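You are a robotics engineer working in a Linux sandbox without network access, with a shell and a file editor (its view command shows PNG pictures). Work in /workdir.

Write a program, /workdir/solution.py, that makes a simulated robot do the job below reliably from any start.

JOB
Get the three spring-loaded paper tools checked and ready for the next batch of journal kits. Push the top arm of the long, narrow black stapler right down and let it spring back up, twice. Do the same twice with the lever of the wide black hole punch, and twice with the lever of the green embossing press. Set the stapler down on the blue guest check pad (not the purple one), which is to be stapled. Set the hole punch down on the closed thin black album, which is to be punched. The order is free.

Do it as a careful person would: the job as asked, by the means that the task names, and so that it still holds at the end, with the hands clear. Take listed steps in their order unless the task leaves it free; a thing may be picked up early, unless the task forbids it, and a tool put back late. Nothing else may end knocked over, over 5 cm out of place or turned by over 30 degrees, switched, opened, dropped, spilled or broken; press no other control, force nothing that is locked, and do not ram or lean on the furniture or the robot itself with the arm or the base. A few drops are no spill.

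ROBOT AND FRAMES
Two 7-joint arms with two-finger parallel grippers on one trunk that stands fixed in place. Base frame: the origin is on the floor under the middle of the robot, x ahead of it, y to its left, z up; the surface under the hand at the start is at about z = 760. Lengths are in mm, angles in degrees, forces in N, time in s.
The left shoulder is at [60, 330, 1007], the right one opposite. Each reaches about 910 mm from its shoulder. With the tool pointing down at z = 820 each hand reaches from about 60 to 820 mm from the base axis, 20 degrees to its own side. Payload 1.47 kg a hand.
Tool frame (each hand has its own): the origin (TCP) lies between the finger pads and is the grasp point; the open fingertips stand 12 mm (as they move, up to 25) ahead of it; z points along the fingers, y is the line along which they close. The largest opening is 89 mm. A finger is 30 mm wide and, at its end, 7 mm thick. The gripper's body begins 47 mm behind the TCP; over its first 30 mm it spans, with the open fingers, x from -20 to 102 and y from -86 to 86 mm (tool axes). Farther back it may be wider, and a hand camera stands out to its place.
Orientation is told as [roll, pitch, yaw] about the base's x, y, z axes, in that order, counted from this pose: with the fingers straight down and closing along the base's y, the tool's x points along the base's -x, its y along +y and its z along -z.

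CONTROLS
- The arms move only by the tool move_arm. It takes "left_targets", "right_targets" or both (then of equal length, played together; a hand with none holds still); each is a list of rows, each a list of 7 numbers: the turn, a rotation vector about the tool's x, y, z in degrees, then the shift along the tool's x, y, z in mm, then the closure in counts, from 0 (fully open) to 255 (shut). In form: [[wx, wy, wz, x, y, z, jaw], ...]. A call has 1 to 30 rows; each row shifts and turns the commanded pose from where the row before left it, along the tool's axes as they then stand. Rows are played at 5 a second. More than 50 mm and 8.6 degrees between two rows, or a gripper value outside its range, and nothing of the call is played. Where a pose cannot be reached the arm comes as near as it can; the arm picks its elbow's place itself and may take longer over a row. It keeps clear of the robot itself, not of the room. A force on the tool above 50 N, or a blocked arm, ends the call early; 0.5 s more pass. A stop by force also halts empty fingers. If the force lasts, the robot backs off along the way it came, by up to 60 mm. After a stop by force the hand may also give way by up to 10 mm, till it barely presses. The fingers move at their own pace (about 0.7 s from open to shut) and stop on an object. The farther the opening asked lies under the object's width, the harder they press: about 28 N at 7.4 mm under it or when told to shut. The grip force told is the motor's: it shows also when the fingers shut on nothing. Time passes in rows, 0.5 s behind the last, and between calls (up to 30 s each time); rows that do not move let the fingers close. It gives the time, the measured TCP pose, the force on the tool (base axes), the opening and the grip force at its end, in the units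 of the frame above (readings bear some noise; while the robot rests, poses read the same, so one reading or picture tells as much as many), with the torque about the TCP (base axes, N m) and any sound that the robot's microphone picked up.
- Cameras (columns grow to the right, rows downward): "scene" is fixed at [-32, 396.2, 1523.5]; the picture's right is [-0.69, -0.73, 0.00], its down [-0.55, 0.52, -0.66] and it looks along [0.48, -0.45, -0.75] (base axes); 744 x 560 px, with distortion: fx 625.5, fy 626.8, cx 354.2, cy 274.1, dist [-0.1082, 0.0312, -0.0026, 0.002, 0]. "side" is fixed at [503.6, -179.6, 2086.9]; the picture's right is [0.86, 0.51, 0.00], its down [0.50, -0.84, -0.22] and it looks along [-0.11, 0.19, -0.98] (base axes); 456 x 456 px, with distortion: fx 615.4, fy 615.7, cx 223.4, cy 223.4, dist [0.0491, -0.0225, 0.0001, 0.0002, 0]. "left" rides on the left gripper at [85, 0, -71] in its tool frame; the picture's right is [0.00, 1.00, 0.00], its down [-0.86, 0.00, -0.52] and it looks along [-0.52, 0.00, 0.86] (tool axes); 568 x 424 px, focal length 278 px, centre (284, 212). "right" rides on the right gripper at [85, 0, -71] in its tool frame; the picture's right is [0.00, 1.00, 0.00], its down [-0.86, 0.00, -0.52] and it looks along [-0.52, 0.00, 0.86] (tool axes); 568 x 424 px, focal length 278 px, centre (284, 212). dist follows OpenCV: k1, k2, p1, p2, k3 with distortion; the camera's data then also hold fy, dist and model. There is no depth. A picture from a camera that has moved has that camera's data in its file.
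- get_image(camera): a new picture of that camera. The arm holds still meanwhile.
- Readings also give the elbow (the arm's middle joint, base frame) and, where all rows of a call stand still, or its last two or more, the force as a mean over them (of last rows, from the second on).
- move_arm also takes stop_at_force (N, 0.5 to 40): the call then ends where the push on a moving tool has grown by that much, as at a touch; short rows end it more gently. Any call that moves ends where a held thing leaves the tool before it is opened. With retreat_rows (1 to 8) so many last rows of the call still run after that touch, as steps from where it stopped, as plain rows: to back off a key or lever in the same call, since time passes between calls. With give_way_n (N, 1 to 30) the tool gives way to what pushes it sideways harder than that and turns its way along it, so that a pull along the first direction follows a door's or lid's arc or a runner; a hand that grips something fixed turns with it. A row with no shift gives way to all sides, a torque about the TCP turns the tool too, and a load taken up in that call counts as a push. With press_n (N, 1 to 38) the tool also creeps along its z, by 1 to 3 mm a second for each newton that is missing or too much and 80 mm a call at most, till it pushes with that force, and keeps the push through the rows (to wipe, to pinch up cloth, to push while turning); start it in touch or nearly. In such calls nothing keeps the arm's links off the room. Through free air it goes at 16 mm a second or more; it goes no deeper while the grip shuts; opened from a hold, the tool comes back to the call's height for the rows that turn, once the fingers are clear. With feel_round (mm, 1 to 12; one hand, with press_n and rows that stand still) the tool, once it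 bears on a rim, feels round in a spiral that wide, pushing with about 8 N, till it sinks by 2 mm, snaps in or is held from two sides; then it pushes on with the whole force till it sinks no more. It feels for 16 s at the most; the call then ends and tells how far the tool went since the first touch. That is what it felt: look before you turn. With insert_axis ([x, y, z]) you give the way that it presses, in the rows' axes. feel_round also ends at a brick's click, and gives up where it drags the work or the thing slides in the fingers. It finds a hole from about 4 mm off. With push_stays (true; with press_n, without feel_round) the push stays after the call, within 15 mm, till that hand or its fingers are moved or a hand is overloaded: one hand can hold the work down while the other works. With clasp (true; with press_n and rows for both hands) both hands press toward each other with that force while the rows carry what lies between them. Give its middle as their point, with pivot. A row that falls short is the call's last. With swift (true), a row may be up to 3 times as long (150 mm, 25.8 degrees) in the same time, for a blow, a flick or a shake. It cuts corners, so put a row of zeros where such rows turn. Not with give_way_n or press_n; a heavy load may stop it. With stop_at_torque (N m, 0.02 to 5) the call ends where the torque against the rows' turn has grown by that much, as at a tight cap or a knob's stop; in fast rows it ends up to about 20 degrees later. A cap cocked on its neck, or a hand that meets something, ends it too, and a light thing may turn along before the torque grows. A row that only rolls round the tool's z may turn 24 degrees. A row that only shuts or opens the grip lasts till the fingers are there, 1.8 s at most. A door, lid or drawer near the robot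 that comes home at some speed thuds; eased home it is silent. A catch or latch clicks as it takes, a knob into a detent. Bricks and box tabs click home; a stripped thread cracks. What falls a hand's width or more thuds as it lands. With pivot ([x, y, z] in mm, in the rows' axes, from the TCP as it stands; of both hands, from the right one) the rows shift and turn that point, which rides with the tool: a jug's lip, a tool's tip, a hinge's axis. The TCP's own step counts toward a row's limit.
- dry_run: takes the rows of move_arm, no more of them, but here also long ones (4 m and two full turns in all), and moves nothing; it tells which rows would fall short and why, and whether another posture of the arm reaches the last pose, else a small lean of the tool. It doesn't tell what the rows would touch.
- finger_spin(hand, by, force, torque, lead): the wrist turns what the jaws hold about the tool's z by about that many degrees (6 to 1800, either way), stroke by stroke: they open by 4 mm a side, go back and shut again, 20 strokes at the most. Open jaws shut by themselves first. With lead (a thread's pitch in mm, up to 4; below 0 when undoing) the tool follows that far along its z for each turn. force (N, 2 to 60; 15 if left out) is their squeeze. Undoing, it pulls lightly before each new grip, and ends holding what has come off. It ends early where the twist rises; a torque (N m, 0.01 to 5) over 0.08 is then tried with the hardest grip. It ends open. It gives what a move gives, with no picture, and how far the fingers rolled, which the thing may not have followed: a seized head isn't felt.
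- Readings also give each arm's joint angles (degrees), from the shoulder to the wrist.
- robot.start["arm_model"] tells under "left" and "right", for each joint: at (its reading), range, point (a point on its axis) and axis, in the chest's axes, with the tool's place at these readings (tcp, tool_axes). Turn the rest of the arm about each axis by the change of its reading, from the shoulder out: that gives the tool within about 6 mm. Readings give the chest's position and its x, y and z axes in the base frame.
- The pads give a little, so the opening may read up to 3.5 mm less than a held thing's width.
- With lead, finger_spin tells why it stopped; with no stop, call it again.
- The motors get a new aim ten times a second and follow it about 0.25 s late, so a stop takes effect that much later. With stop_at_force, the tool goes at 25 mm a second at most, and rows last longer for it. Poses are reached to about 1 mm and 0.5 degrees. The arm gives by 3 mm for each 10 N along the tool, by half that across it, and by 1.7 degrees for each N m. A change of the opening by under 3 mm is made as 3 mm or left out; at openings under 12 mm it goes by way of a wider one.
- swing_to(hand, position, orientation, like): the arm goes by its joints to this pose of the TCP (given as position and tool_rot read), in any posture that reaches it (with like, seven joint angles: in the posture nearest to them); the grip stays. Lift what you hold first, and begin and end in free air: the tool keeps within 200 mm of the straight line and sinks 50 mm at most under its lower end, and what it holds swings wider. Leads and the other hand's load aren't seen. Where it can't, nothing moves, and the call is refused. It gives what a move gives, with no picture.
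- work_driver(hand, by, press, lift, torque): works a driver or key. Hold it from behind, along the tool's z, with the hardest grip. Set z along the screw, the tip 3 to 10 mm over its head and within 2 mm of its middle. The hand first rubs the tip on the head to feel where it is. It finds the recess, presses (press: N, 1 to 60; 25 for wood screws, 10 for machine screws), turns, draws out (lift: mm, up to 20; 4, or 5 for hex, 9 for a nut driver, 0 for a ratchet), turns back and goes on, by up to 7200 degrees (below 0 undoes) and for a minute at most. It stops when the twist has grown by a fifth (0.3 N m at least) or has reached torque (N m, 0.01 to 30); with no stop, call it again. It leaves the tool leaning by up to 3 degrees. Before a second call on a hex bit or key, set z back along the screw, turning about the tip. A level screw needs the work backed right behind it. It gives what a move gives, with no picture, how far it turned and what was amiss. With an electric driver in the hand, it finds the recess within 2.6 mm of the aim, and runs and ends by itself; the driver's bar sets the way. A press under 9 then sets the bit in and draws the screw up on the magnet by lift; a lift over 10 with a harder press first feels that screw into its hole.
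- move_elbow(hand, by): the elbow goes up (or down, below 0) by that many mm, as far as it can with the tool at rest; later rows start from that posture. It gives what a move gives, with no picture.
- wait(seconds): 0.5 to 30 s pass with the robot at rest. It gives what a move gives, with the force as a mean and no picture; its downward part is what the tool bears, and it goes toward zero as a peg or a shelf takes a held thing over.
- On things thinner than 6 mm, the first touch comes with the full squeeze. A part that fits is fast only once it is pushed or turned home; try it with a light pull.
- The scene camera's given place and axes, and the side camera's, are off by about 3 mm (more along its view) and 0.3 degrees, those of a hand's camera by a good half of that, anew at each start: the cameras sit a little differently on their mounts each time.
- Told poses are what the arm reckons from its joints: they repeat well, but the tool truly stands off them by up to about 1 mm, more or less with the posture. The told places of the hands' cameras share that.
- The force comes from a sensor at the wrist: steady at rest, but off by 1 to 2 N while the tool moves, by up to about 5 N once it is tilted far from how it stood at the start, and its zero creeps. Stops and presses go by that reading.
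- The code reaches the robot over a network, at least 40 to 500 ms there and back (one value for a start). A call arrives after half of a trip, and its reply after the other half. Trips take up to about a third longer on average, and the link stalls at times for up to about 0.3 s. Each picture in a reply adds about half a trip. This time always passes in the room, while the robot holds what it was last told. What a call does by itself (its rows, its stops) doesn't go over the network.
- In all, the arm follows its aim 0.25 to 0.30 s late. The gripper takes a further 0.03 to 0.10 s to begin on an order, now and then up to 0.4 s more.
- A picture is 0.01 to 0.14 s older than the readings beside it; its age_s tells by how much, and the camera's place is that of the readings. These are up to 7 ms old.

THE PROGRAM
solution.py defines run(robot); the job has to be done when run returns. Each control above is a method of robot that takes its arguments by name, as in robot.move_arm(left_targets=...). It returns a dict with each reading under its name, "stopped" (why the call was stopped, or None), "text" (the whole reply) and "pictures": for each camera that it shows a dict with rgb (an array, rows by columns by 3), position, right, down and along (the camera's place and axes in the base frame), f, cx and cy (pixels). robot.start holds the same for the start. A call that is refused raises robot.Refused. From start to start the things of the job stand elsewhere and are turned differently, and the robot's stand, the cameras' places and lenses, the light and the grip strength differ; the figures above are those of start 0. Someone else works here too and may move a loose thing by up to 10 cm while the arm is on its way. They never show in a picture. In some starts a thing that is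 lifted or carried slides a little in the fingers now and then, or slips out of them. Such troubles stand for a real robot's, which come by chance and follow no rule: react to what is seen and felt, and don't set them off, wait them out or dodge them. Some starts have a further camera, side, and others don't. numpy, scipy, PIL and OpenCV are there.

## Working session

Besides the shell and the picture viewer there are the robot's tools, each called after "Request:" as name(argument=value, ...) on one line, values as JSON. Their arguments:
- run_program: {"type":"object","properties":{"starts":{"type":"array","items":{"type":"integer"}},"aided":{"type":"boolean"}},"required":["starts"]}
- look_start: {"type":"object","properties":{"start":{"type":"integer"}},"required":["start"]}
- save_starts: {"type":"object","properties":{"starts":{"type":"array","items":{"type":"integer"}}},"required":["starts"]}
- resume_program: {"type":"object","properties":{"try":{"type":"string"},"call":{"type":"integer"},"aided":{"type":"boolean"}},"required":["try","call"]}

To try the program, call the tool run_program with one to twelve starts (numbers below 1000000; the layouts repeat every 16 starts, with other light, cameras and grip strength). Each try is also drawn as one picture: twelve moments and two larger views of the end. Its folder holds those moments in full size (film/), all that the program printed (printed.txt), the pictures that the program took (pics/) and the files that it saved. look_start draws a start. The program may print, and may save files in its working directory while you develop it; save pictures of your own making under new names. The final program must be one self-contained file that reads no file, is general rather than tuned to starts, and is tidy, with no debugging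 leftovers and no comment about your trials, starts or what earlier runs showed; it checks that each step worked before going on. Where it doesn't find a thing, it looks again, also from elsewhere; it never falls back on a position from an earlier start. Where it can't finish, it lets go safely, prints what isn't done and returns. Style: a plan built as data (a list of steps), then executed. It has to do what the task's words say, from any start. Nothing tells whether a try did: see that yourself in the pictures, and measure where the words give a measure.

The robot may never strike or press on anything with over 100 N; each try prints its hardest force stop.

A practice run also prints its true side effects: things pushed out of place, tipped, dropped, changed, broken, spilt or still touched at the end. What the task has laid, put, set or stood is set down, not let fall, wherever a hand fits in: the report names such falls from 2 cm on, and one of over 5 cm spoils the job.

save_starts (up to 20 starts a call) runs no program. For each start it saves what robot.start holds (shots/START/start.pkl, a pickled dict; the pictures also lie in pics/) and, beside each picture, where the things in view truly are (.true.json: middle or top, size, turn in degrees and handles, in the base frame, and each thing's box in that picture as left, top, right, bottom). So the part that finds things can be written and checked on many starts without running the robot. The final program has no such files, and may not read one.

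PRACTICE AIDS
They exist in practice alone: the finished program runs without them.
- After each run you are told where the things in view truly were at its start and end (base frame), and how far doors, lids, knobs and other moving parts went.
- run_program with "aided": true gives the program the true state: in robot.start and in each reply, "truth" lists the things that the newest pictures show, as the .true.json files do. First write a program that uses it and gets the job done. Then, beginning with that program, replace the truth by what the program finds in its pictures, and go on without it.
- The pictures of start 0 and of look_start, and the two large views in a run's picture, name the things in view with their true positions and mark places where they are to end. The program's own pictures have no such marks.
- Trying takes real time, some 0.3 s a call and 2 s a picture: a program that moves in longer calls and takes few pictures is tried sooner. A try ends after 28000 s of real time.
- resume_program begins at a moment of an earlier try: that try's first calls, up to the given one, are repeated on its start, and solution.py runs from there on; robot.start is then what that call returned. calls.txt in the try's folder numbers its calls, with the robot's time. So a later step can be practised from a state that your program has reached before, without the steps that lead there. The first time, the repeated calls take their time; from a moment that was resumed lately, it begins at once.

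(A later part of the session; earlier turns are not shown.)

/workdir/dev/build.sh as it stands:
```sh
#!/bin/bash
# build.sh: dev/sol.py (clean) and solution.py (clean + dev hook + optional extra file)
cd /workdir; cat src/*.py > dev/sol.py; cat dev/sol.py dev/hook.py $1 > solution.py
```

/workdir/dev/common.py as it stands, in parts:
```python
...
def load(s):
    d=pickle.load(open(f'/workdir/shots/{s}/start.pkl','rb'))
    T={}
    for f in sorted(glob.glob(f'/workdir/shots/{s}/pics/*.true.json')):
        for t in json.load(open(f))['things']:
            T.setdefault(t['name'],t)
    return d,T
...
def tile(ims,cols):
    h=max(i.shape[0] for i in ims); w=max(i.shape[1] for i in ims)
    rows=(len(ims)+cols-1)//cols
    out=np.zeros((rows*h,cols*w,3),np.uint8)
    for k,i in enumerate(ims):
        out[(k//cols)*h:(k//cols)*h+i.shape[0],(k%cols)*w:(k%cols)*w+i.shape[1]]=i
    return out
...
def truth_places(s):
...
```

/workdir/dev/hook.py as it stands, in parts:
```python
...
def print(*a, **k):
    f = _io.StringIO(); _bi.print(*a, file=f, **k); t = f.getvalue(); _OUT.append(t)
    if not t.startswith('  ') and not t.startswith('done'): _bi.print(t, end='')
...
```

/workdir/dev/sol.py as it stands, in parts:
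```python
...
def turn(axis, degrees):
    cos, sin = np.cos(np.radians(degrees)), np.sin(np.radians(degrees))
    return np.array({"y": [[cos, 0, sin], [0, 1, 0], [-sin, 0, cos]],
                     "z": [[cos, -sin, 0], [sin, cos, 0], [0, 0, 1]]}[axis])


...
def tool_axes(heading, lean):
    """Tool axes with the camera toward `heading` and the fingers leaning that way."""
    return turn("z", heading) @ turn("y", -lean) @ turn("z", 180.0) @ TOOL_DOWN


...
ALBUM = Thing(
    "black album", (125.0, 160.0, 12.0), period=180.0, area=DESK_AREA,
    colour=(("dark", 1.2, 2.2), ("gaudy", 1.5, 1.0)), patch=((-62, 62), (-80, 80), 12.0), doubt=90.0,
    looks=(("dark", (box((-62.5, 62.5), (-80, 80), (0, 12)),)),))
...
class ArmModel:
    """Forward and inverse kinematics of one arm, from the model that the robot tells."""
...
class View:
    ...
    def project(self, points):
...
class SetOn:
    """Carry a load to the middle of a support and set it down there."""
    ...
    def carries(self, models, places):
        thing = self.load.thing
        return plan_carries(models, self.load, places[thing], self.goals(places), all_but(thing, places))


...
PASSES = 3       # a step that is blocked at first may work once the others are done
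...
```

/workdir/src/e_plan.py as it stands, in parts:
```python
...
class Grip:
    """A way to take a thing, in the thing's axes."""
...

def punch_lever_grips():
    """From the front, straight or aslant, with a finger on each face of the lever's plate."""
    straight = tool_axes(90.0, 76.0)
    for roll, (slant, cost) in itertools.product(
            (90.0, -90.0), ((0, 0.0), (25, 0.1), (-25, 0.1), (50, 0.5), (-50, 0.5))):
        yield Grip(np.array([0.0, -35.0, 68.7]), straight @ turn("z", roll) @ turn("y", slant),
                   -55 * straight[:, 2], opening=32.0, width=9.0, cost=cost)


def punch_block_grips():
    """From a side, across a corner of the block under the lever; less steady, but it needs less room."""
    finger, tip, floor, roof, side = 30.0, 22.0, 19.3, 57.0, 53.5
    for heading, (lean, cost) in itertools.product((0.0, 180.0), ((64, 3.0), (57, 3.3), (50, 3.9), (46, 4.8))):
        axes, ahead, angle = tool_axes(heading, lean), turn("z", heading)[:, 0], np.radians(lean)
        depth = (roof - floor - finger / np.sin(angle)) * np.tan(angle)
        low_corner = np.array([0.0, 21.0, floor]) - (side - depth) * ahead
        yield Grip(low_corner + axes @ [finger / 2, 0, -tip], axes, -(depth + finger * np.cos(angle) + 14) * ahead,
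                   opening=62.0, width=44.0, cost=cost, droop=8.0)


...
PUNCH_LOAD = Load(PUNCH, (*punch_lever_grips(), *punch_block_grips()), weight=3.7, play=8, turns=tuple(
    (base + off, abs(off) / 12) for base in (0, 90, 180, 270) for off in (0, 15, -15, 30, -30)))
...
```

```bash
cd /workdir; cat > dev/t_stop.py <<'E'
import sys, json, cv2, numpy as np
sys.path.insert(0,'/workdir/dev'); from common import *
run='021_start106'; ims=[]
for n in ('162_scene','163_side','164_left'):
    im=cv2.imread(f'/workdir/runs/{run}/pics/{n}.png'); p=json.load(open(f'/workdir/runs/{run}/pics/{n}.json'))
    p={k:(np.array(v) if isinstance(v,list) else v) for k,v in p.items()}
    c=project(p,[490,95,810]); r=130*p['f']/np.linalg.norm(p['position']-[490,95,810]); z=280/r
    ims.append(cv2.warpAffine(im,np.array([[z,0,-(c[0]-r)*z],[0,z,-(c[1]-r)*z]]),(560,560),flags=cv2.INTER_CUBIC))
ims.append(cv2.imread(f'/workdir/runs/{run}/pics/165_right.png'))
cv2.imwrite('/workdir/view/t.png',tile([(255*(i/255.)**.6).astype(np.uint8) for i in ims],2))
E
python dev/t_stop.py; grep -n "stopped in row" runs/018_start81/dev.txt | cut -c1-200; cat dev/t_pinch.py
```

```text
157:   308.2 move_ r n=2 p=[ 465.2 -206.4  829.6] F=[-3.2  0.5 -1. ] T=[-0.2, -0.26, 0.27] w=31.6  stopped in row 2 (right hand): the force on the tool changed by as much as was asked; the commanded p
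159:set the hole punch on the black album: the right hand was stopped: stopped in row 2 (right hand): the force on the tool changed by as much as was asked; the commanded pose now lies on the row's li
import re,glob,sys,numpy as np
# summary of every carry in the runs: grip width, looks, tilt along the way, lowest foot, largest force
for f in sorted(glob.glob('/workdir/runs/*/dev.txt')):
    if not re.search(sys.argv[1],f): continue
    L=open(f).read().split('\n')
    W=lambda l:(float(re.search(r' w=([\d.-]+)',l)[1]) if ' w=' in l else None)
    M=[(i,l) for i,l in enumerate(L) if ' w=' in l]
    for k,(i,l) in enumerate(M):
        if k and ' n=3 ' in l and 4<W(l)<W(M[k-1][1])-8 and W(M[k-1][1])<80 and float(re.search(r'p=\[(.*?)\]',l)[1].split()[2])<850:
            tag='ho' if W(l)<20 or W(l)>40 else 'st'
            errs=[x.split(') ')[1].replace('err ','') for x in L[max(i-8,0):i] if 'see#' in x]
            held=[]
            for _,x in M[k:]:
                if abs(W(x)-W(l))>5: break
                held.append(x)
            t=[int(re.search(tag+r' \[.*?\] y-?\d+ t(\d+)',x)[1]) for x in held if re.search(tag+r' \[',x)]
            F=np.array([re.search(r'F=\[(.*?)\]',x)[1].split() for x in [M[k-1][1]]+held],float); F-=F[0]
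            print(f.split('/')[-2],tag,l.split()[2],'w%.1f..%.1f'%(W(l),W(held[-1])),'tilt',''.join(str(min(v,9)) for v in t),'Fclose',F[1].round(1),'side %.1f'%np.hypot(*F[2:,:2].T).max() if len(F)>2 else '',' | '.join(errs))
```

View /workdir/view/t.png

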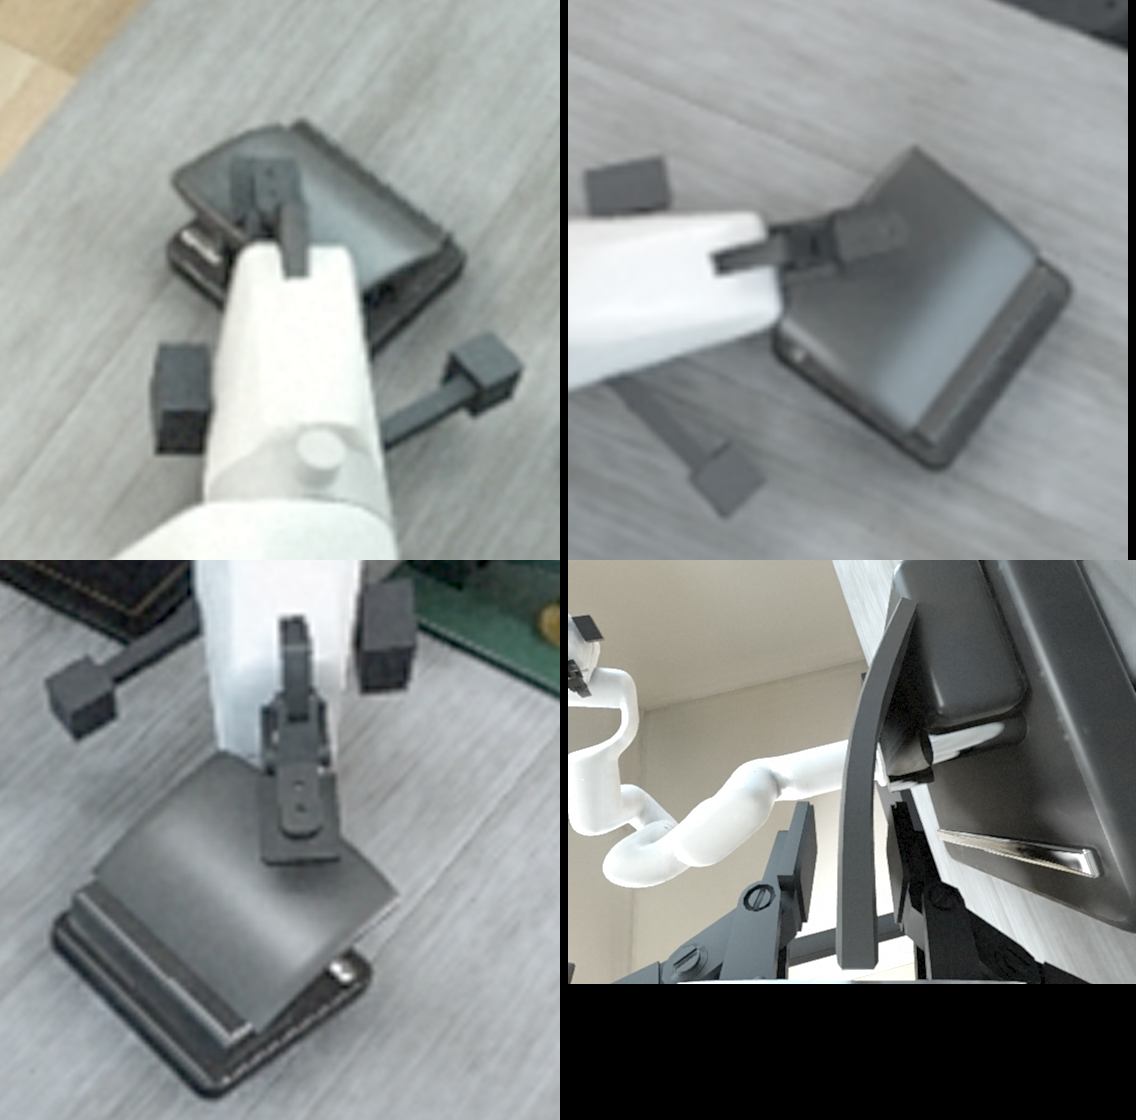

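```bash
cd /workdir; python - <<'E'
p='src/e_plan.py'; s=open(p).read()
old=s[s.index('def punch_lever_grips'):s.index('def punch_block_grips')]
new='''def punch_lever_grips():
    """From the front, with a finger on each face of the lever's plate.

    A hand that comes in far aslant stays a little short, to keep its body off the lever's corner.
    """
    straight = tool_axes(90.0, 76.0)
    for roll, (slant, short, cost) in itertools.product(
            (90.0, -90.0), ((0, 0, 0.0), (25, 0, 0.1), (-25, 0, 0.1), (50, 7, 0.5), (-50, 7, 0.5))):
        axes = straight @ turn("z", roll) @ turn("y", slant)
        yield Grip(np.array([0.0, -35.0, 68.7]) - short * axes[:, 2], axes, -55 * straight[:, 2],
                   opening=32.0, width=9.0, cost=cost)


'''
open(p,'w').write(s.replace(old,new))
E
cat > dev/only50.py <<'E'

_g = tuple(g for g in PUNCH_LOAD.grips if g.cost == 0.5 and g.width < 20)
LEVER_STEPS = []
CARRY_STEPS = [SetOn(replace(PUNCH_LOAD, grips=_g), ALBUM)]
ATTEMPTS = 2; PASSES = 1
E
dev/build.sh dev/only50.py; cat > dev/t_50.py <<'E'
import sys; sys.path.insert(0,'/workdir/dev')
from common import *; import sol
from dataclasses import replace
g=tuple(g for g in sol.PUNCH_LOAD.grips if g.cost==0.5 and g.width<20)
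for x in g: print(x.point.round(1), x.axes[:,2].round(2))
step=sol.SetOn(replace(sol.PUNCH_LOAD,grips=g),sol.ALBUM)
for s in range(16):
    d,T=load(s); P=truth_places(s); places={t:P[t.name] for t in sol.THINGS if t.name in P}
    models={h:sol.ArmModel(d,h) for h in sol.HANDS}
    if len(places)<5: print(s,'missing'); continue
    c=step.carries(models,places); print(s,[(k.hand,g.index(k.grip),round(k.cost,1)) for k in c])
E
OMP_NUM_THREADS=1 python dev/t_50.py
```

```text
[ -5.4 -39.4  69.8] [ 0.77  0.62 -0.16]
[  5.4 -39.4  69.8] [-0.77  0.62 -0.16]
[  5.4 -39.4  69.8] [-0.77  0.62 -0.16]
[ -5.4 -39.4  69.8] [ 0.77  0.62 -0.16]
0 [('left', 2, 2.4), ('left', 1, 2.5), ('left', 2, 2.6), ('left', 2, 2.8), ('left', 1, 2.8), ('left', 2, 3.1), ('left', 2, 3.6)]
1 [('right', 3, 1.5), ('right', 0, 1.6), ('right', 3, 2.6), ('right', 0, 2.6), ('right', 3, 3.7)]
2 [('right', 1, 1.1), ('right', 2, 1.1), ('right', 2, 1.4)]
3 [('right', 2, 4.7), ('right', 1, 4.7), ('right', 2, 5.0)]
4 [('left', 3, 1.4), ('left', 0, 1.5), ('left', 3, 1.7)]
5 []
6 [('right', 0, 3.8), ('right', 3, 3.9), ('right', 0, 5.3), ('right', 3, 5.4), ('right', 0, 5.5), ('right', 0, 6.5), ('right', 0, 7.3)]
7 []
8 []
9 [('left', 0, 3.6), ('left', 3, 3.6), ('left', 0, 3.8), ('left', 0, 4.6), ('left', 3, 4.7), ('left', 0, 4.9)]
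10 [('right', 1, 1.2), ('right', 2, 1.2), ('right', 3, 2.3), ('right', 0, 2.4), ('right', 1, 2.4), ('right', 2, 2.5)]
11 [('right', 3, 1.5), ('right', 0, 1.6), ('right', 3, 1.8)]
12 []
13 [('right', 1, 5.6)]
14 []
15 [('left', 1, 4.2), ('left', 2, 4.2), ('left', 1, 4.4), ('left', 2, 4.5)]
```

Request:
run_program(starts=[64,81,66,68,74,75,106,70], aided=true)

```text
start 64: the program ran to its end; ended at 114 s after 65 calls; force stops 0; side effects: none; picture: runs/024_start64/film.png
truly, at the start (base frame, mm): stapler arm middle [367.0, 240.0, 801.0], turned to -0.0 degrees (shut 0.0, open 9.0); hole punch lever middle [331.0, 59.0, 818.0], turned to -0.0 degrees (shut 0.0, open 16.0); embossing press lever middle [368.0, -230.0, 808.0], turned to -13.0 degrees (shut -13.0, open 0.0); stapler middle [368.0, 241.0, 776.0], turned -138.0 degrees; guest check pad middle [630.0, 53.0, 771.0], turned -126.0 degrees; hole punch middle [321.0, 62.0, 779.0], turned 73.0 degrees; black album middle [576.0, -84.0, 766.0], turned 88.0 degrees; embossing press middle [385.0, -230.0, 781.0], turned -90.0 degrees; sleigh envelope middle [604.0, 276.0, 765.0], turned -113.0 degrees; black album cover middle [576.0, -81.0, 771.0], turned to -0.0 degrees (shut 0.0, open 178.0); teddy bear envelope middle [643.0, 268.0, 766.0], turned -113.0 degrees; grey receipt card middle [624.0, 363.0, 769.0], turned -92.0 degrees; cactus envelope middle [678.0, 255.0, 766.0], turned -114.0 degrees; top check of the blue pad middle [625.0, 56.0, 774.0], turned to -0.0 degrees (shut 0.0, open 170.0); manila tag card middle [624.0, 416.0, 768.0], turned -80.0 degrees; postage stamp middle [661.0, 368.0, 771.0], turned -111.0 degrees
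truly, at the end (base frame, mm): stapler arm middle [367.0, 240.0, 801.0], turned to -0.0 degrees (shut 0.0, open 9.0); hole punch lever middle [578.0, -77.0, 830.0], turned to -0.0 degrees (shut 0.0, open 16.0); embossing press lever middle [368.0, -230.0, 808.0], turned to -13.0 degrees (shut -13.0, open 0.0); stapler middle [368.0, 241.0, 776.0], turned -138.0 degrees; guest check pad middle [630.0, 53.0, 771.0], turned -126.0 degrees; hole punch middle [575.0, -87.0, 791.0], turned 166.0 degrees; black album middle [576.0, -84.0, 766.0], turned 88.0 degrees; framed journal card middle [575.0, -430.0, 760.0], turned -2.0 degrees; embossing press middle [385.0, -230.0, 781.0], turned -90.0 degrees; manila tag card middle [624.0, 416.0, 768.0], turned -80.0 degrees; grey receipt card middle [624.0, 363.0, 769.0], turned -92.0 degrees; kraft backing card middle [575.0, -285.0, 760.0], turned -92.0 degrees
truly, parts that move: stapler arm turns from 0 (shut) to 9 (open) degrees: -0 at the start, -0 to -0 on the way, -0 at the end; hole punch lever turns from 0 (shut) to 16 (open) degrees: -0 at the start, -0 to 0.9 on the way, -0 at the end; embossing press lever turns from -13 (shut) to 0 (open) degrees: -13 at the start, -13 to -13 on the way, -13 at the end; black album cover turns from 0 (shut) to 178 (open) degrees: -0 at the start, -0 to -0 on the way, -0 at the end; top check of the blue pad turns from 0 (shut) to 170 (open) degrees: -0 at the start, -0 to -0 on the way, -0 at the end; top check of the purple pad turns from 0 (shut) to 170 (open) degrees: -0 at the start, -0 to -0 on the way, -0 at the end; red marbled book cover turns from 0 (shut) to 178 (open) degrees: -0 at the start, -0 to -0 on the way, -0 at the end

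start 81: the program ran to its end; ended at 119 s after 69 calls; force stops 0; side effects: none; picture: runs/024_start81/film.png
truly, at the start (base frame, mm): stapler arm middle [635.0, 114.0, 801.0], turned to -0.0 degrees (shut 0.0, open 9.0); hole punch lever middle [487.0, -198.0, 818.0], turned to -0.0 degrees (shut 0.0, open 16.0); embossing press lever middle [567.0, -330.0, 808.0], turned to -13.0 degrees (shut -13.0, open 0.0); stapler middle [636.0, 114.0, 776.0], turned 156.0 degrees; guest check pad middle [830.0, -47.0, 771.0], turned -126.0 degrees; hole punch middle [497.0, -195.0, 779.0], turned -73.0 degrees; black album middle [776.0, -184.0, 766.0], turned 88.0 degrees; embossing press middle [585.0, -330.0, 781.0], turned -90.0 degrees
truly, at the end (base frame, mm): stapler arm middle [635.0, 114.0, 801.0], turned to -0.0 degrees (shut 0.0, open 9.0); hole punch lever middle [767.0, -181.0, 830.0], turned to -0.0 degrees (shut 0.0, open 16.0); embossing press lever middle [567.0, -330.0, 808.0], turned to -13.0 degrees (shut -13.0, open 0.0); stapler middle [636.0, 114.0, 776.0], turned 156.0 degrees; guest check pad middle [830.0, -47.0, 771.0], turned -126.0 degrees; hole punch middle [777.0, -182.0, 791.0], turned -93.0 degrees; black album middle [776.0, -184.0, 766.0], turned 88.0 degrees; embossing press middle [585.0, -330.0, 781.0], turned -90.0 degrees
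truly, parts that move: stapler arm turns from 0 (shut) to 9 (open) degrees: -0 at the start, -0 to -0 on the way, -0 at the end; hole punch lever turns from 0 (shut) to 16 (open) degrees: -0 at the start, -0 to 1.1 on the way, -0 at the end; embossing press lever turns from -13 (shut) to 0 (open) degrees: -13 at the start, -13 to -13 on the way, -13 at the end; black album cover turns from 0 (shut) to 178 (open) degrees: -0 at the start, -0 to -0 on the way, -0 at the end; top check of the blue pad turns from 0 (shut) to 170 (open) degrees: -0 at the start, -0 to -0 on the way, -0 at the end; top check of the purple pad turns from 0 (shut) to 170 (open) degrees: -0 at the start, -0 to -0 on the way, -0 at the end

start 66: the program ran to its end; ended at 130 s after 79 calls; force stops 0; side effects: none; picture: runs/024_start66/film.png
truly, at the start (base frame, mm): stapler arm middle [358.0, 225.0, 801.0], turned to -0.0 degrees (shut 0.0, open 9.0); hole punch lever middle [354.0, 63.0, 818.0], turned to -0.0 degrees (shut 0.0, open 16.0); embossing press lever middle [418.0, -180.0, 808.0], turned to -13.0 degrees (shut -13.0, open 0.0); stapler middle [359.0, 226.0, 776.0], turned -126.0 degrees; guest check pad middle [680.0, 103.0, 771.0], turned -126.0 degrees; hole punch middle [352.0, 73.0, 779.0], turned 10.0 degrees; black album middle [812.0, -72.0, 766.0], turned -79.0 degrees; embossing press middle [435.0, -180.0, 781.0], turned -90.0 degrees; sleigh envelope middle [654.0, 326.0, 765.0], turned -113.0 degrees; top check of the blue pad middle [675.0, 106.0, 774.0], turned to -0.0 degrees (shut 0.0, open 170.0); top check of the purple pad middle [683.0, 107.0, 767.0], turned to -0.0 degrees (shut 0.0, open 170.0); teddy bear envelope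 middle [693.0, 318.0, 766.0], turned -113.0 degrees; guest check pad middle [688.0, 105.0, 764.0], turned -115.0 degrees; kraft backing card middle [625.0, -235.0, 760.0], turned -92.0 degrees
truly, at the end (base frame, mm): stapler arm middle [358.0, 225.0, 801.0], turned to -0.0 degrees (shut 0.0, open 9.0); hole punch lever middle [803.0, -73.0, 830.0], turned to -0.0 degrees (shut 0.0, open 16.0); embossing press lever middle [418.0, -180.0, 808.0], turned to -13.0 degrees (shut -13.0, open 0.0); stapler middle [359.0, 226.0, 776.0], turned -126.0 degrees; guest check pad middle [680.0, 103.0, 771.0], turned -126.0 degrees; hole punch middle [814.0, -71.0, 791.0], turned -78.0 degrees; black album middle [812.0, -72.0, 766.0], turned -79.0 degrees; framed journal card middle [625.0, -380.0, 760.0], turned -2.0 degrees
truly, parts that move: stapler arm turns from 0 (shut) to 9 (open) degrees: -0 at the start, -0 to -0 on the way, -0 at the end; hole punch lever turns from 0 (shut) to 16 (open) degrees: -0 at the start, -0 to 1 on the way, -0 at the end; embossing press lever turns from -13 (shut) to 0 (open) degrees: -13 at the start, -13 to -13 on the way, -13 at the end; top check of the blue pad turns from 0 (shut) to 170 (open) degrees: -0 at the start, -0 to -0 on the way, -0 at the end; top check of the purple pad turns from 0 (shut) to 170 (open) degrees: -0 at the start, -0 to -0 on the way, -0 at the end; black album cover turns from 0 (shut) to 178 (open) degrees: -0 at the start, -0 to -0 on the way, -0 at the end; red marbled book cover turns from 0 (shut) to 178 (open) degrees: -0 at the start, -0 to -0 on the way, -0 at the end; blue ink pad lid turns from 0 (shut) to 180 (open) degrees: 180 at the start, 180 to 180 on the way, 180 at the end

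start 68: the program ran to its end; ended at 130 s after 66 calls; force stops 0; side effects: none; picture: runs/024_start68/film.png
truly, at the start (base frame, mm): stapler arm middle [325.0, 113.0, 801.0], turned to -0.0 degrees (shut 0.0, open 9.0); hole punch lever middle [397.0, -59.0, 818.0], turned to -0.0 degrees (shut 0.0, open 16.0); embossing press lever middle [418.0, -230.0, 808.0], turned to -13.0 degrees (shut -13.0, open 0.0); stapler middle [324.0, 112.0, 776.0], turned 35.0 degrees; guest check pad middle [680.0, 53.0, 771.0], turned -126.0 degrees; hole punch middle [400.0, -69.0, 779.0], turned -166.0 degrees; black album middle [626.0, -84.0, 766.0], turned 88.0 degrees; embossing press middle [435.0, -230.0, 781.0], turned -90.0 degrees; black album cover middle [626.0, -81.0, 771.0], turned to -0.0 degrees (shut 0.0, open 178.0); kraft backing card middle [625.0, -285.0, 760.0], turned -92.0 degrees; top check of the blue pad middle [675.0, 56.0, 774.0], turned to -0.0 degrees (shut 0.0, open 170.0); top check of the purple pad middle [683.0, 57.0, 767.0], turned to -0.0 degrees (shut 0.0, open 170.0); framed journal card middle [625.0, -430.0, 760.0], turned -2.0 degrees; guest check pad middle [688.0, 55.0, 764.0], turned -115.0 degrees; order card middle [750.0, -285.0, 760.0], turned -88.0 degrees
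truly, at the end (base frame, mm): stapler arm middle [325.0, 113.0, 801.0], turned to -0.0 degrees (shut 0.0, open 9.0); hole punch lever middle [619.0, -79.0, 830.0], turned to -0.0 degrees (shut 0.0, open 16.0); embossing press lever middle [418.0, -230.0, 808.0], turned to -13.0 degrees (shut -13.0, open 0.0); stapler middle [324.0, 112.0, 776.0], turned 35.0 degrees; guest check pad middle [680.0, 53.0, 771.0], turned -126.0 degrees; hole punch middle [629.0, -79.0, 791.0], turned -93.0 degrees; black album middle [626.0, -84.0, 766.0], turned 88.0 degrees; embossing press middle [435.0, -230.0, 781.0], turned -90.0 degrees; framed journal card middle [625.0, -430.0, 760.0], turned -2.0 degrees
truly, parts that move: stapler arm turns from 0 (shut) to 9 (open) degrees: -0 at the start, -0 to -0 on the way, -0 at the end; hole punch lever turns from 0 (shut) to 16 (open) degrees: -0 at the start, -0 to 0.7 on the way, -0 at the end; embossing press lever turns from -13 (shut) to 0 (open) degrees: -13 at the start, -13 to -13 on the way, -13 at the end; black album cover turns from 0 (shut) to 178 (open) degrees: -0 at the start, -0 to -0 on the way, -0 at the end; top check of the blue pad turns from 0 (shut) to 170 (open) degrees: -0 at the start, -0 to -0 on the way, -0 at the end; top check of the purple pad turns from 0 (shut) to 170 (open) degrees: -0 at the start, -0 to -0 on the way, -0 at the end

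start 74: the program ran to its end; ended at 169 s after 95 calls; force stops 0; side effects: none; picture: runs/024_start74/film.png
truly, at the start (base frame, mm): stapler arm middle [437.0, 422.0, 801.0], turned to -0.0 degrees (shut 0.0, open 9.0); hole punch lever middle [485.0, 124.0, 818.0], turned to -0.0 degrees (shut 0.0, open 16.0); embossing press lever middle [468.0, -180.0, 808.0], turned to -13.0 degrees (shut -13.0, open 0.0); stapler middle [437.0, 421.0, 776.0], turned 95.0 degrees; guest check pad middle [730.0, 103.0, 771.0], turned -126.0 degrees; hole punch middle [487.0, 134.0, 779.0], turned -13.0 degrees; black album middle [718.0, -75.0, 766.0], turned 92.0 degrees; embossing press middle [485.0, -180.0, 781.0], turned -90.0 degrees; black album cover middle [718.0, -72.0, 771.0], turned to -0.0 degrees (shut 0.0, open 178.0); kraft backing card middle [675.0, -235.0, 760.0], turned -92.0 degrees; top check of the blue pad middle [725.0, 106.0, 774.0], turned to -0.0 degrees (shut 0.0, open 170.0); top check of the purple pad middle [733.0, 107.0, 767.0], turned to -0.0 degrees (shut 0.0, open 170.0); guest check pad middle [738.0, 105.0, 764.0], turned -115.0 degrees; sleigh envelope middle [704.0, 326.0, 765.0], turned -113.0 degrees
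truly, at the end (base frame, mm): stapler arm middle [437.0, 422.0, 801.0], turned to -0.0 degrees (shut 0.0, open 9.0); hole punch lever middle [712.0, -77.0, 830.0], turned to -0.0 degrees (shut 0.0, open 16.0); embossing press lever middle [468.0, -180.0, 808.0], turned to -13.0 degrees (shut -13.0, open 0.0); stapler middle [437.0, 421.0, 776.0], turned 95.0 degrees; guest check pad middle [730.0, 103.0, 771.0], turned -126.0 degrees; hole punch middle [723.0, -77.0, 791.0], turned -88.0 degrees; black album middle [718.0, -75.0, 766.0], turned 92.0 degrees
truly, parts that move: stapler arm turns from 0 (shut) to 9 (open) degrees: -0 at the start, -0 to -0 on the way, -0 at the end; hole punch lever turns from 0 (shut) to 16 (open) degrees: -0 at the start, -0 to 0.7 on the way, -0 at the end; embossing press lever turns from -13 (shut) to 0 (open) degrees: -13 at the start, -13 to -13 on the way, -13 at the end; black album cover turns from 0 (shut) to 178 (open) degrees: -0 at the start, -0 to -0 on the way, -0 at the end; top check of the blue pad turns from 0 (shut) to 170 (open) degrees: -0 at the start, -0 to -0 on the way, -0 at the end; top check of the purple pad turns from 0 (shut) to 170 (open) degrees: -0 at the start, -0 to -0 on the way, -0 at the end
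set the hole punch on the black album: the hole punch does not hang free

start 75: the program ran to its end; ended at 100 s after 58 calls; force stops 0; side effects: none; picture: runs/024_start75/film.png
truly, at the start (base frame, mm): stapler arm middle [413.0, 377.0, 801.0], turned to -0.0 degrees (shut 0.0, open 9.0); hole punch lever middle [455.0, -29.0, 818.0], turned to -0.0 degrees (shut 0.0, open 16.0); embossing press lever middle [418.0, -230.0, 808.0], turned to -13.0 degrees (shut -13.0, open 0.0); stapler middle [412.0, 378.0, 776.0], turned -35.0 degrees; guest check pad middle [680.0, 53.0, 771.0], turned -126.0 degrees; hole punch middle [465.0, -28.0, 779.0], turned -83.0 degrees; black album middle [626.0, -84.0, 766.0], turned 88.0 degrees; embossing press middle [435.0, -230.0, 781.0], turned -90.0 degrees; black album cover middle [626.0, -81.0, 771.0], turned to -0.0 degrees (shut 0.0, open 178.0)
truly, at the end (base frame, mm): stapler arm middle [413.0, 377.0, 801.0], turned to -0.0 degrees (shut 0.0, open 9.0); hole punch lever middle [618.0, -82.0, 830.0], turned to -0.0 degrees (shut 0.0, open 16.0); embossing press lever middle [418.0, -230.0, 808.0], turned to -13.0 degrees (shut -13.0, open 0.0); stapler middle [412.0, 378.0, 776.0], turned -35.0 degrees; guest check pad middle [680.0, 53.0, 771.0], turned -126.0 degrees; hole punch middle [628.0, -82.0, 791.0], turned -92.0 degrees; black album middle [626.0, -84.0, 766.0], turned 88.0 degrees; embossing press middle [435.0, -230.0, 781.0], turned -90.0 degrees; framed journal card middle [625.0, -430.0, 760.0], turned -2.0 degrees
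truly, parts that move: stapler arm turns from 0 (shut) to 9 (open) degrees: -0 at the start, -0 to -0 on the way, -0 at the end; hole punch lever turns from 0 (shut) to 16 (open) degrees: -0 at the start, -0 to 1 on the way, -0 at the end; embossing press lever turns from -13 (shut) to 0 (open) degrees: -13 at the start, -13 to -13 on the way, -13 at the end; black album cover turns from 0 (shut) to 178 (open) degrees: -0 at the start, -0 to -0 on the way, -0 at the end; top check of the blue pad turns from 0 (shut) to 170 (open) degrees: -0 at the start, -0 to -0 on the way, -0 at the end; top check of the purple pad turns from 0 (shut) to 170 (open) degrees: -0 at the start, -0 to -0 on the way, -0 at the end

start 106: the program ran to its end; ended at 109 s after 67 calls; force stops 0; side effects: none; picture: runs/024_start106/film.png
truly, at the start (base frame, mm): stapler arm middle [437.0, 422.0, 801.0], turned to -0.0 degrees (shut 0.0, open 9.0); hole punch lever middle [485.0, 124.0, 818.0], turned to -0.0 degrees (shut 0.0, open 16.0); embossing press lever middle [468.0, -180.0, 808.0], turned to -13.0 degrees (shut -13.0, open 0.0); stapler middle [437.0, 421.0, 776.0], turned 95.0 degrees; guest check pad middle [730.0, 103.0, 771.0], turned -126.0 degrees; hole punch middle [487.0, 134.0, 779.0], turned -13.0 degrees; black album middle [718.0, -75.0, 766.0], turned 92.0 degrees; embossing press middle [485.0, -180.0, 781.0], turned -90.0 degrees; black album cover middle [718.0, -72.0, 771.0], turned to -0.0 degrees (shut 0.0, open 178.0)
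truly, at the end (base frame, mm): stapler arm middle [437.0, 422.0, 801.0], turned to -0.0 degrees (shut 0.0, open 9.0); hole punch lever middle [703.0, -76.0, 830.0], turned to -0.0 degrees (shut 0.0, open 16.0); embossing press lever middle [468.0, -180.0, 808.0], turned to -13.0 degrees (shut -13.0, open 0.0); stapler middle [437.0, 421.0, 776.0], turned 95.0 degrees; guest check pad middle [730.0, 103.0, 771.0], turned -126.0 degrees; hole punch middle [713.0, -75.0, 791.0], turned -88.0 degrees; black album middle [718.0, -75.0, 766.0], turned 92.0 degrees
truly, parts that move: stapler arm turns from 0 (shut) to 9 (open) degrees: -0 at the start, -0 to -0 on the way, -0 at the end; hole punch lever turns from 0 (shut) to 16 (open) degrees: -0 at the start, -0 to 0.7 on the way, -0 at the end; embossing press lever turns from -13 (shut) to 0 (open) degrees: -13 at the start, -13 to -13 on the way, -13 at the end; black album cover turns from 0 (shut) to 178 (open) degrees: -0 at the start, -0 to -0 on the way, -0 at the end; top check of the blue pad turns from 0 (shut) to 170 (open) degrees: -0 at the start, -0 to -0 on the way, -0 at the end; top check of the purple pad turns from 0 (shut) to 170 (open) degrees: -0 at the start, -0 to -0 on the way, -0 at the end

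start 70: the program ran to its end; ended at 149 s after 69 calls; force stops 0; side effects: none; picture: runs/024_start70/film.png
truly, at the start (base frame, mm): stapler arm middle [500.0, 189.0, 801.0], turned to -0.0 degrees (shut 0.0, open 9.0); hole punch lever middle [383.0, 29.0, 818.0], turned to -0.0 degrees (shut 0.0, open 16.0); embossing press lever middle [467.0, -330.0, 808.0], turned to -13.0 degrees (shut -13.0, open 0.0); stapler middle [500.0, 188.0, 776.0], turned 94.0 degrees; guest check pad middle [730.0, -47.0, 771.0], turned -126.0 degrees; hole punch middle [374.0, 33.0, 779.0], turned 66.0 degrees; black album middle [676.0, -184.0, 766.0], turned 88.0 degrees; embossing press middle [485.0, -330.0, 781.0], turned -90.0 degrees; black album cover middle [676.0, -181.0, 771.0], turned to -0.0 degrees (shut 0.0, open 178.0); top check of the blue pad middle [725.0, -44.0, 774.0], turned to -0.0 degrees (shut 0.0, open 170.0); kraft backing card middle [675.0, -385.0, 760.0], turned -92.0 degrees; top check of the purple pad middle [733.0, -43.0, 767.0], turned to -0.0 degrees (shut 0.0, open 170.0); guest check pad middle [738.0, -45.0, 764.0], turned -115.0 degrees
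truly, at the end (base frame, mm): stapler arm middle [500.0, 189.0, 801.0], turned to -0.0 degrees (shut 0.0, open 9.0); hole punch lever middle [680.0, -193.0, 830.0], turned to -0.0 degrees (shut 0.0, open 16.0); embossing press lever middle [467.0, -330.0, 808.0], turned to -13.0 degrees (shut -13.0, open 0.0); stapler middle [500.0, 188.0, 776.0], turned 94.0 degrees; guest check pad middle [730.0, -47.0, 771.0], turned -126.0 degrees; hole punch middle [675.0, -184.0, 791.0], turned 28.0 degrees; black album middle [676.0, -184.0, 766.0], turned 88.0 degrees; embossing press middle [485.0, -330.0, 781.0], turned -90.0 degrees
truly, parts that move: stapler arm turns from 0 (shut) to 9 (open) degrees: -0 at the start, -0 to -0 on the way, -0 at the end; hole punch lever turns from 0 (shut) to 16 (open) degrees: -0 at the start, -0 to 0.6 on the way, -0 at the end; embossing press lever turns from -13 (shut) to 0 (open) degrees: -13 at the start, -13 to -13 on the way, -13 at the end; black album cover turns from 0 (shut) to 178 (open) degrees: -0 at the start, -0 to -0 on the way, -0 at the end; top check of the blue pad turns from 0 (shut) to 170 (open) degrees: -0 at the start, -0 to -0 on the way, -0 at the end; top check of the purple pad turns from 0 (shut) to 170 (open) degrees: -0 at the start, -0 to -0 on the way, -0 at the end
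```

```bash
cd /workdir; python dev/t_pinch.py '024_' | cut -c1-190; grep -n -B8 -A22 "stopped in row" runs/024_start74/dev.txt | cut -c1-260 | head -60
```

```text
024_start106 ho r w9.5..9.5 tilt 001011101001000000 Fclose [-0.2  0.1  0. ] side 1.5 0.70/0.14 -5.1,-1.2,-1.9 | 0.90/0.31 -5.6,-1.2,-3.2 | 0.50/0.15 -4.9,1.4,-1.0
024_start64 ho l w9.4..9.4 tilt 01110011111111100 Fclose [-0.1  0.  -0.1] side 1.7 0.86/0.39 2.2,0.4,-0.4 | 0.89/0.56 1.2,0.3,0.1 | 0.59/0.46 9.8,-0.2,-0.1
024_start66 ho r w9.6..9.6 tilt 11111011101111111111110 Fclose [ 0.1 -0.1  0.2] side 0.8 0.29/0.28 -2.1,-2.5,0.0 | 0.69/0.28 -0.4,-3.2,-2.4 | 0.47/0.41 -1.5,0.0,0.0 | 0.74/0.42 6.0,-1.2,0.6
024_start68 ho l w9.7..9.7 tilt 00000110000000 Fclose [ 0.1 -0.1  0.1] side 0.7 0.78/0.36 0.2,-0.1,0.2 | 0.49/0.41 2.3,1.4,2.5 | 0.26/0.00 2.6,3.8,6.7 | 0.59/0.35 -2.0,-0.6,2.4
024_start70 ho r w9.7..9.7 tilt 1111111111111111110 Fclose [-0.1  0.1  0.1] side 1.6 0.82/0.36 0.2,-1.5,0.8 | 0.70/0.49 0.3,-2.0,-0.8 | 0.66/0.43 3.9,-5.0,6.1
024_start74 ho r w9.7..9.9 tilt 11999999 Fclose [-0.3  0.2  0. ] side 5.0 0.56/0.18 1.8,-4.2,-1.6 | 0.81/0.32 2.8,-4.7,-1.6 | 0.53/0.22 1.2,-6.9,-5.0
024_start74 ho r w9.7..9.7 tilt 01111011101111110 Fclose [-0.4 -0.1  0.2] side 2.0 0.56/0.17 2.4,-4.0,-2.4 | 0.80/0.29 3.0,-4.4,-2.7 | 0.49/0.32 -1.6,-11.5,2.3
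024_start75 ho r w9.6..9.6 tilt 1111111111110 Fclose [-0.2  0.2  0. ] side 1.0 0.51/0.17 -2.1,-0.7,3.1 | 0.69/0.22 -0.9,-1.3,3.7 | 0.66/0.28 -2.4,0.4,-0.3
024_start81 ho r w9.7..9.7 tilt 001011111111111100 Fclose [0.3 0.1 0.1] side 1.5 0.17/0.00 -1.2,-1.0,3.6 | 0.91/0.60 1.5,-1.8,-1.1 | 0.51/0.19 1.7,-0.5,0.7 | 0.69/0.24 0.6,0.6,-0.2
14-  see#8 hole punc v1 (490,129,760,-15) 0.81/0.32 err 2.8,-4.7,-1.6
15-    55.9 move_ r n=2 p=[471.9  43.1 842.7] F=[-0.3 -0.2 -0.1] T=[0.01, -0.02, -0.05] w=31.7   
16-  see#9 hole punc v1 (488,127,760,-18) 0.53/0.22 err 1.2,-6.9,-5.0
17-    58.2 move_ r n=4 p=[472.  43. 843.] F=[-0.3  0.  -0.3] T=[0.02, -0.01, -0.04] w=31.7   
18-    61.1 move_ r n=2 p=[483.2  96.  829.5] F=[ 0.1 -0.5  0. ] T=[0.01, -0.02, -0.04] w=31.7    | ho [487. 134. 779.] y-13 t0 f760
19-    62.9 move_ r n=3 p=[483.3  95.3 829.1] F=[-0.2 -0.3  0. ] T=[-0.16, -0.01, -0.05] w=9.7    | ho [487. 135. 781.] y-13 t1 f761
20-    65.6 move_ r n=4 p=[483.2  95.6 851.5] F=[ 0.1 -0.2 -3.7] T=[-0.17, 0.01, -0.02] w=9.7    | ho [487. 135. 804.] y-13 t1 f784
21-  hold#11 0.80
22:    67.9 move_ r n=5 p=[489.6  87.5 861.8] F=[ 0.1  0.1 -3.3] T=[-0.13, 0.0, 0.05] w=9.9  stopped in row 3 (right hand): the force on the tool changed by as much as was asked; the commanded pose now lies on the row's line, as far along as the tool got  | ho
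23:    69.2 move_ r n=4 p=[489.6  86.9 860.9] F=[ 0.   0.3 -3.8] T=[-0.22, 0.0, 0.02] w=9.9  stopped in row 1 (right hand): the force on the tool changed by as much as was asked; the commanded pose now lies on the row's line, as far along as the tool got  | ho
24-    70.7 move_ r n=4 p=[490.5  87.8 859.5] F=[ 0.5 -0.8 -2.6] T=[-0.11, 0.02, -0.02] w=9.9    | ho [492. 141. 793.] y-13 t17 f760
25-    72.2 move_ r n=4 p=[490.1  87.1 858.9] F=[ 0.7 -2.4  0.5] T=[0.0, 0.0, -0.06] w=9.9    | ho [492. 141. 793.] y-13 t17 f760
26-    73.8 move_ r n=4 p=[490.1  86.8 858.3] F=[-0.5 -4.5  3.1] T=[0.06, -0.01, -0.01] w=9.9    | ho [492. 141. 793.] y-13 t16 f760
27-    75.4 move_ r n=4 p=[490.1  86.5 857.8] F=[-1.1 -5.4  4.7] T=[0.1, -0.01, 0.03] w=9.9    | ho [492. 141. 792.] y-13 t16 f760
28-    77.6 move_ r n=3 p=[489.7  85.9 857.5] F=[-0.6 -1.4 -1.2] T=[-0.02, 0.01, -0.02] w=31.9    | ho [491. 138. 787.] y-13 t10 f760
29-    81.2 move_ r n=2 p=[471.3  20.7 871.1] F=[ 0.1  0.2 -0.4] T=[0.02, 0.01, 0.03] w=31.7   
30-set the hole punch on the black album: the hole punch does not hang free
31-    83.0 move_ r n=5 p=[470.8  20.4 980.6] F=[ 0.2  0.3 -0.1] T=[-0.01, -0.01, 0.05] w=31.7   
32-    85.5 swing r n=0 p=[ 379.9 -450.1 1129.5] F=[ 0.2 -0.3  0. ] T=[-0.01, 0.02, 0.07] w=31.7 [ -46.  -27.  -10.  133.   54.   94. -111.]  
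33-    87.3 move_ r n=3 p=[ 379.9 -449.4 1129.8] F=[-0.1  0.   0.5] T=[-0.07, 0.03, 0.02] w=88.4   
34-  see#15 black alb v4 (717,-76,760,91) 1.03/0.45 err -1.1,-1.4,-0.8
35-  see#15 blue gues v4 (730,102,768,-126) 0.83/0.60 err -0.5,-0.8,0.0
36-  see#15 embossing v4 (484,-181,760,-90) 0.83/0.46 err -1.2,-1.2,0.3
37-  see#15 hole punc v4 (488,128,760,-13) 0.70/0.46 err 0.1,-1.2,0.4
38-  see#15 stapler v4 (436,422,760,95) 0.91/0.71 err -1.4,0.5,0.2
39-    98.1 swing r n=0 p=[472.6  37.1 980.1] F=[-0.3 -0.2 -0.2] T=[0.02, -0.01, -0.08] w=88.4 [ 10.  36.   8.  91.  66.  99. -29.]  
40-    99.9 move_ r n=3 p=[473.3  35.8 980.1] F=[-0.4 -0.2 -0.1] T=[0.01, -0.02, -0.08] w=32.3   
41-  see#16 hole punc v1 (490,125,760,-15) 0.56/0.17 err 2.4,-4.0,-2.4
42-   102.1 move_ r n=3 p=[473.1  35.9 910.3] F=[-0.2 -0.4 -0.1] T=[0.01, -0.01, -0.07] w=32.3   
43-  see#17 hole punc v1 (491,125,760,-16) 0.80/0.29 err 3.0,-4.4,-2.7
44-   106.2 move_ r n=2 p=[473.6  35.7 843. ] F=[ 0.  -0.1 -0.3] T=[0.01, 0.01, -0.02] w=32.3   
45-  see#18 hole punc v1 (486,118,760,-11) 0.49/0.32 err -1.6,-11.5,2.3
```

```bash
cd /workdir; python - <<'E'
p='src/e_plan.py'; s=open(p).read()
old=s[s.index('def punch_lever_grips'):s.index('def punch_block_grips')]
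new='''def punch_lever_grips():
    """From the front, with a finger on each face of the lever's plate.

    A hand that comes in aslant keeps a little to its own side, so that its body clears the lever's corner.
    """
    straight = tool_axes(90.0, 76.0)
    for roll, (slant, cost) in itertools.product(
            (90.0, -90.0), ((0, 0.0), (25, 0.1), (-25, 0.1), (50, 0.5), (-50, 0.5))):
        axes = straight @ turn("z", roll) @ turn("y", slant)
        yield Grip(np.array([-12 * axes[0, 2], -35.0, 68.7]), axes, -55 * straight[:, 2],
                   opening=32.0, width=9.0, cost=cost)


'''
open(p,'w').write(s.replace(old,new))
E
dev/build.sh dev/only50.py; OMP_NUM_THREADS=1 python dev/t_50.py | head -4
```

```text
[ -9.2 -35.   68.7] [ 0.77  0.62 -0.16]
[  9.2 -35.   68.7] [-0.77  0.62 -0.16]
[  9.2 -35.   68.7] [-0.77  0.62 -0.16]
[ -9.2 -35.   68.7] [ 0.77  0.62 -0.16]
```

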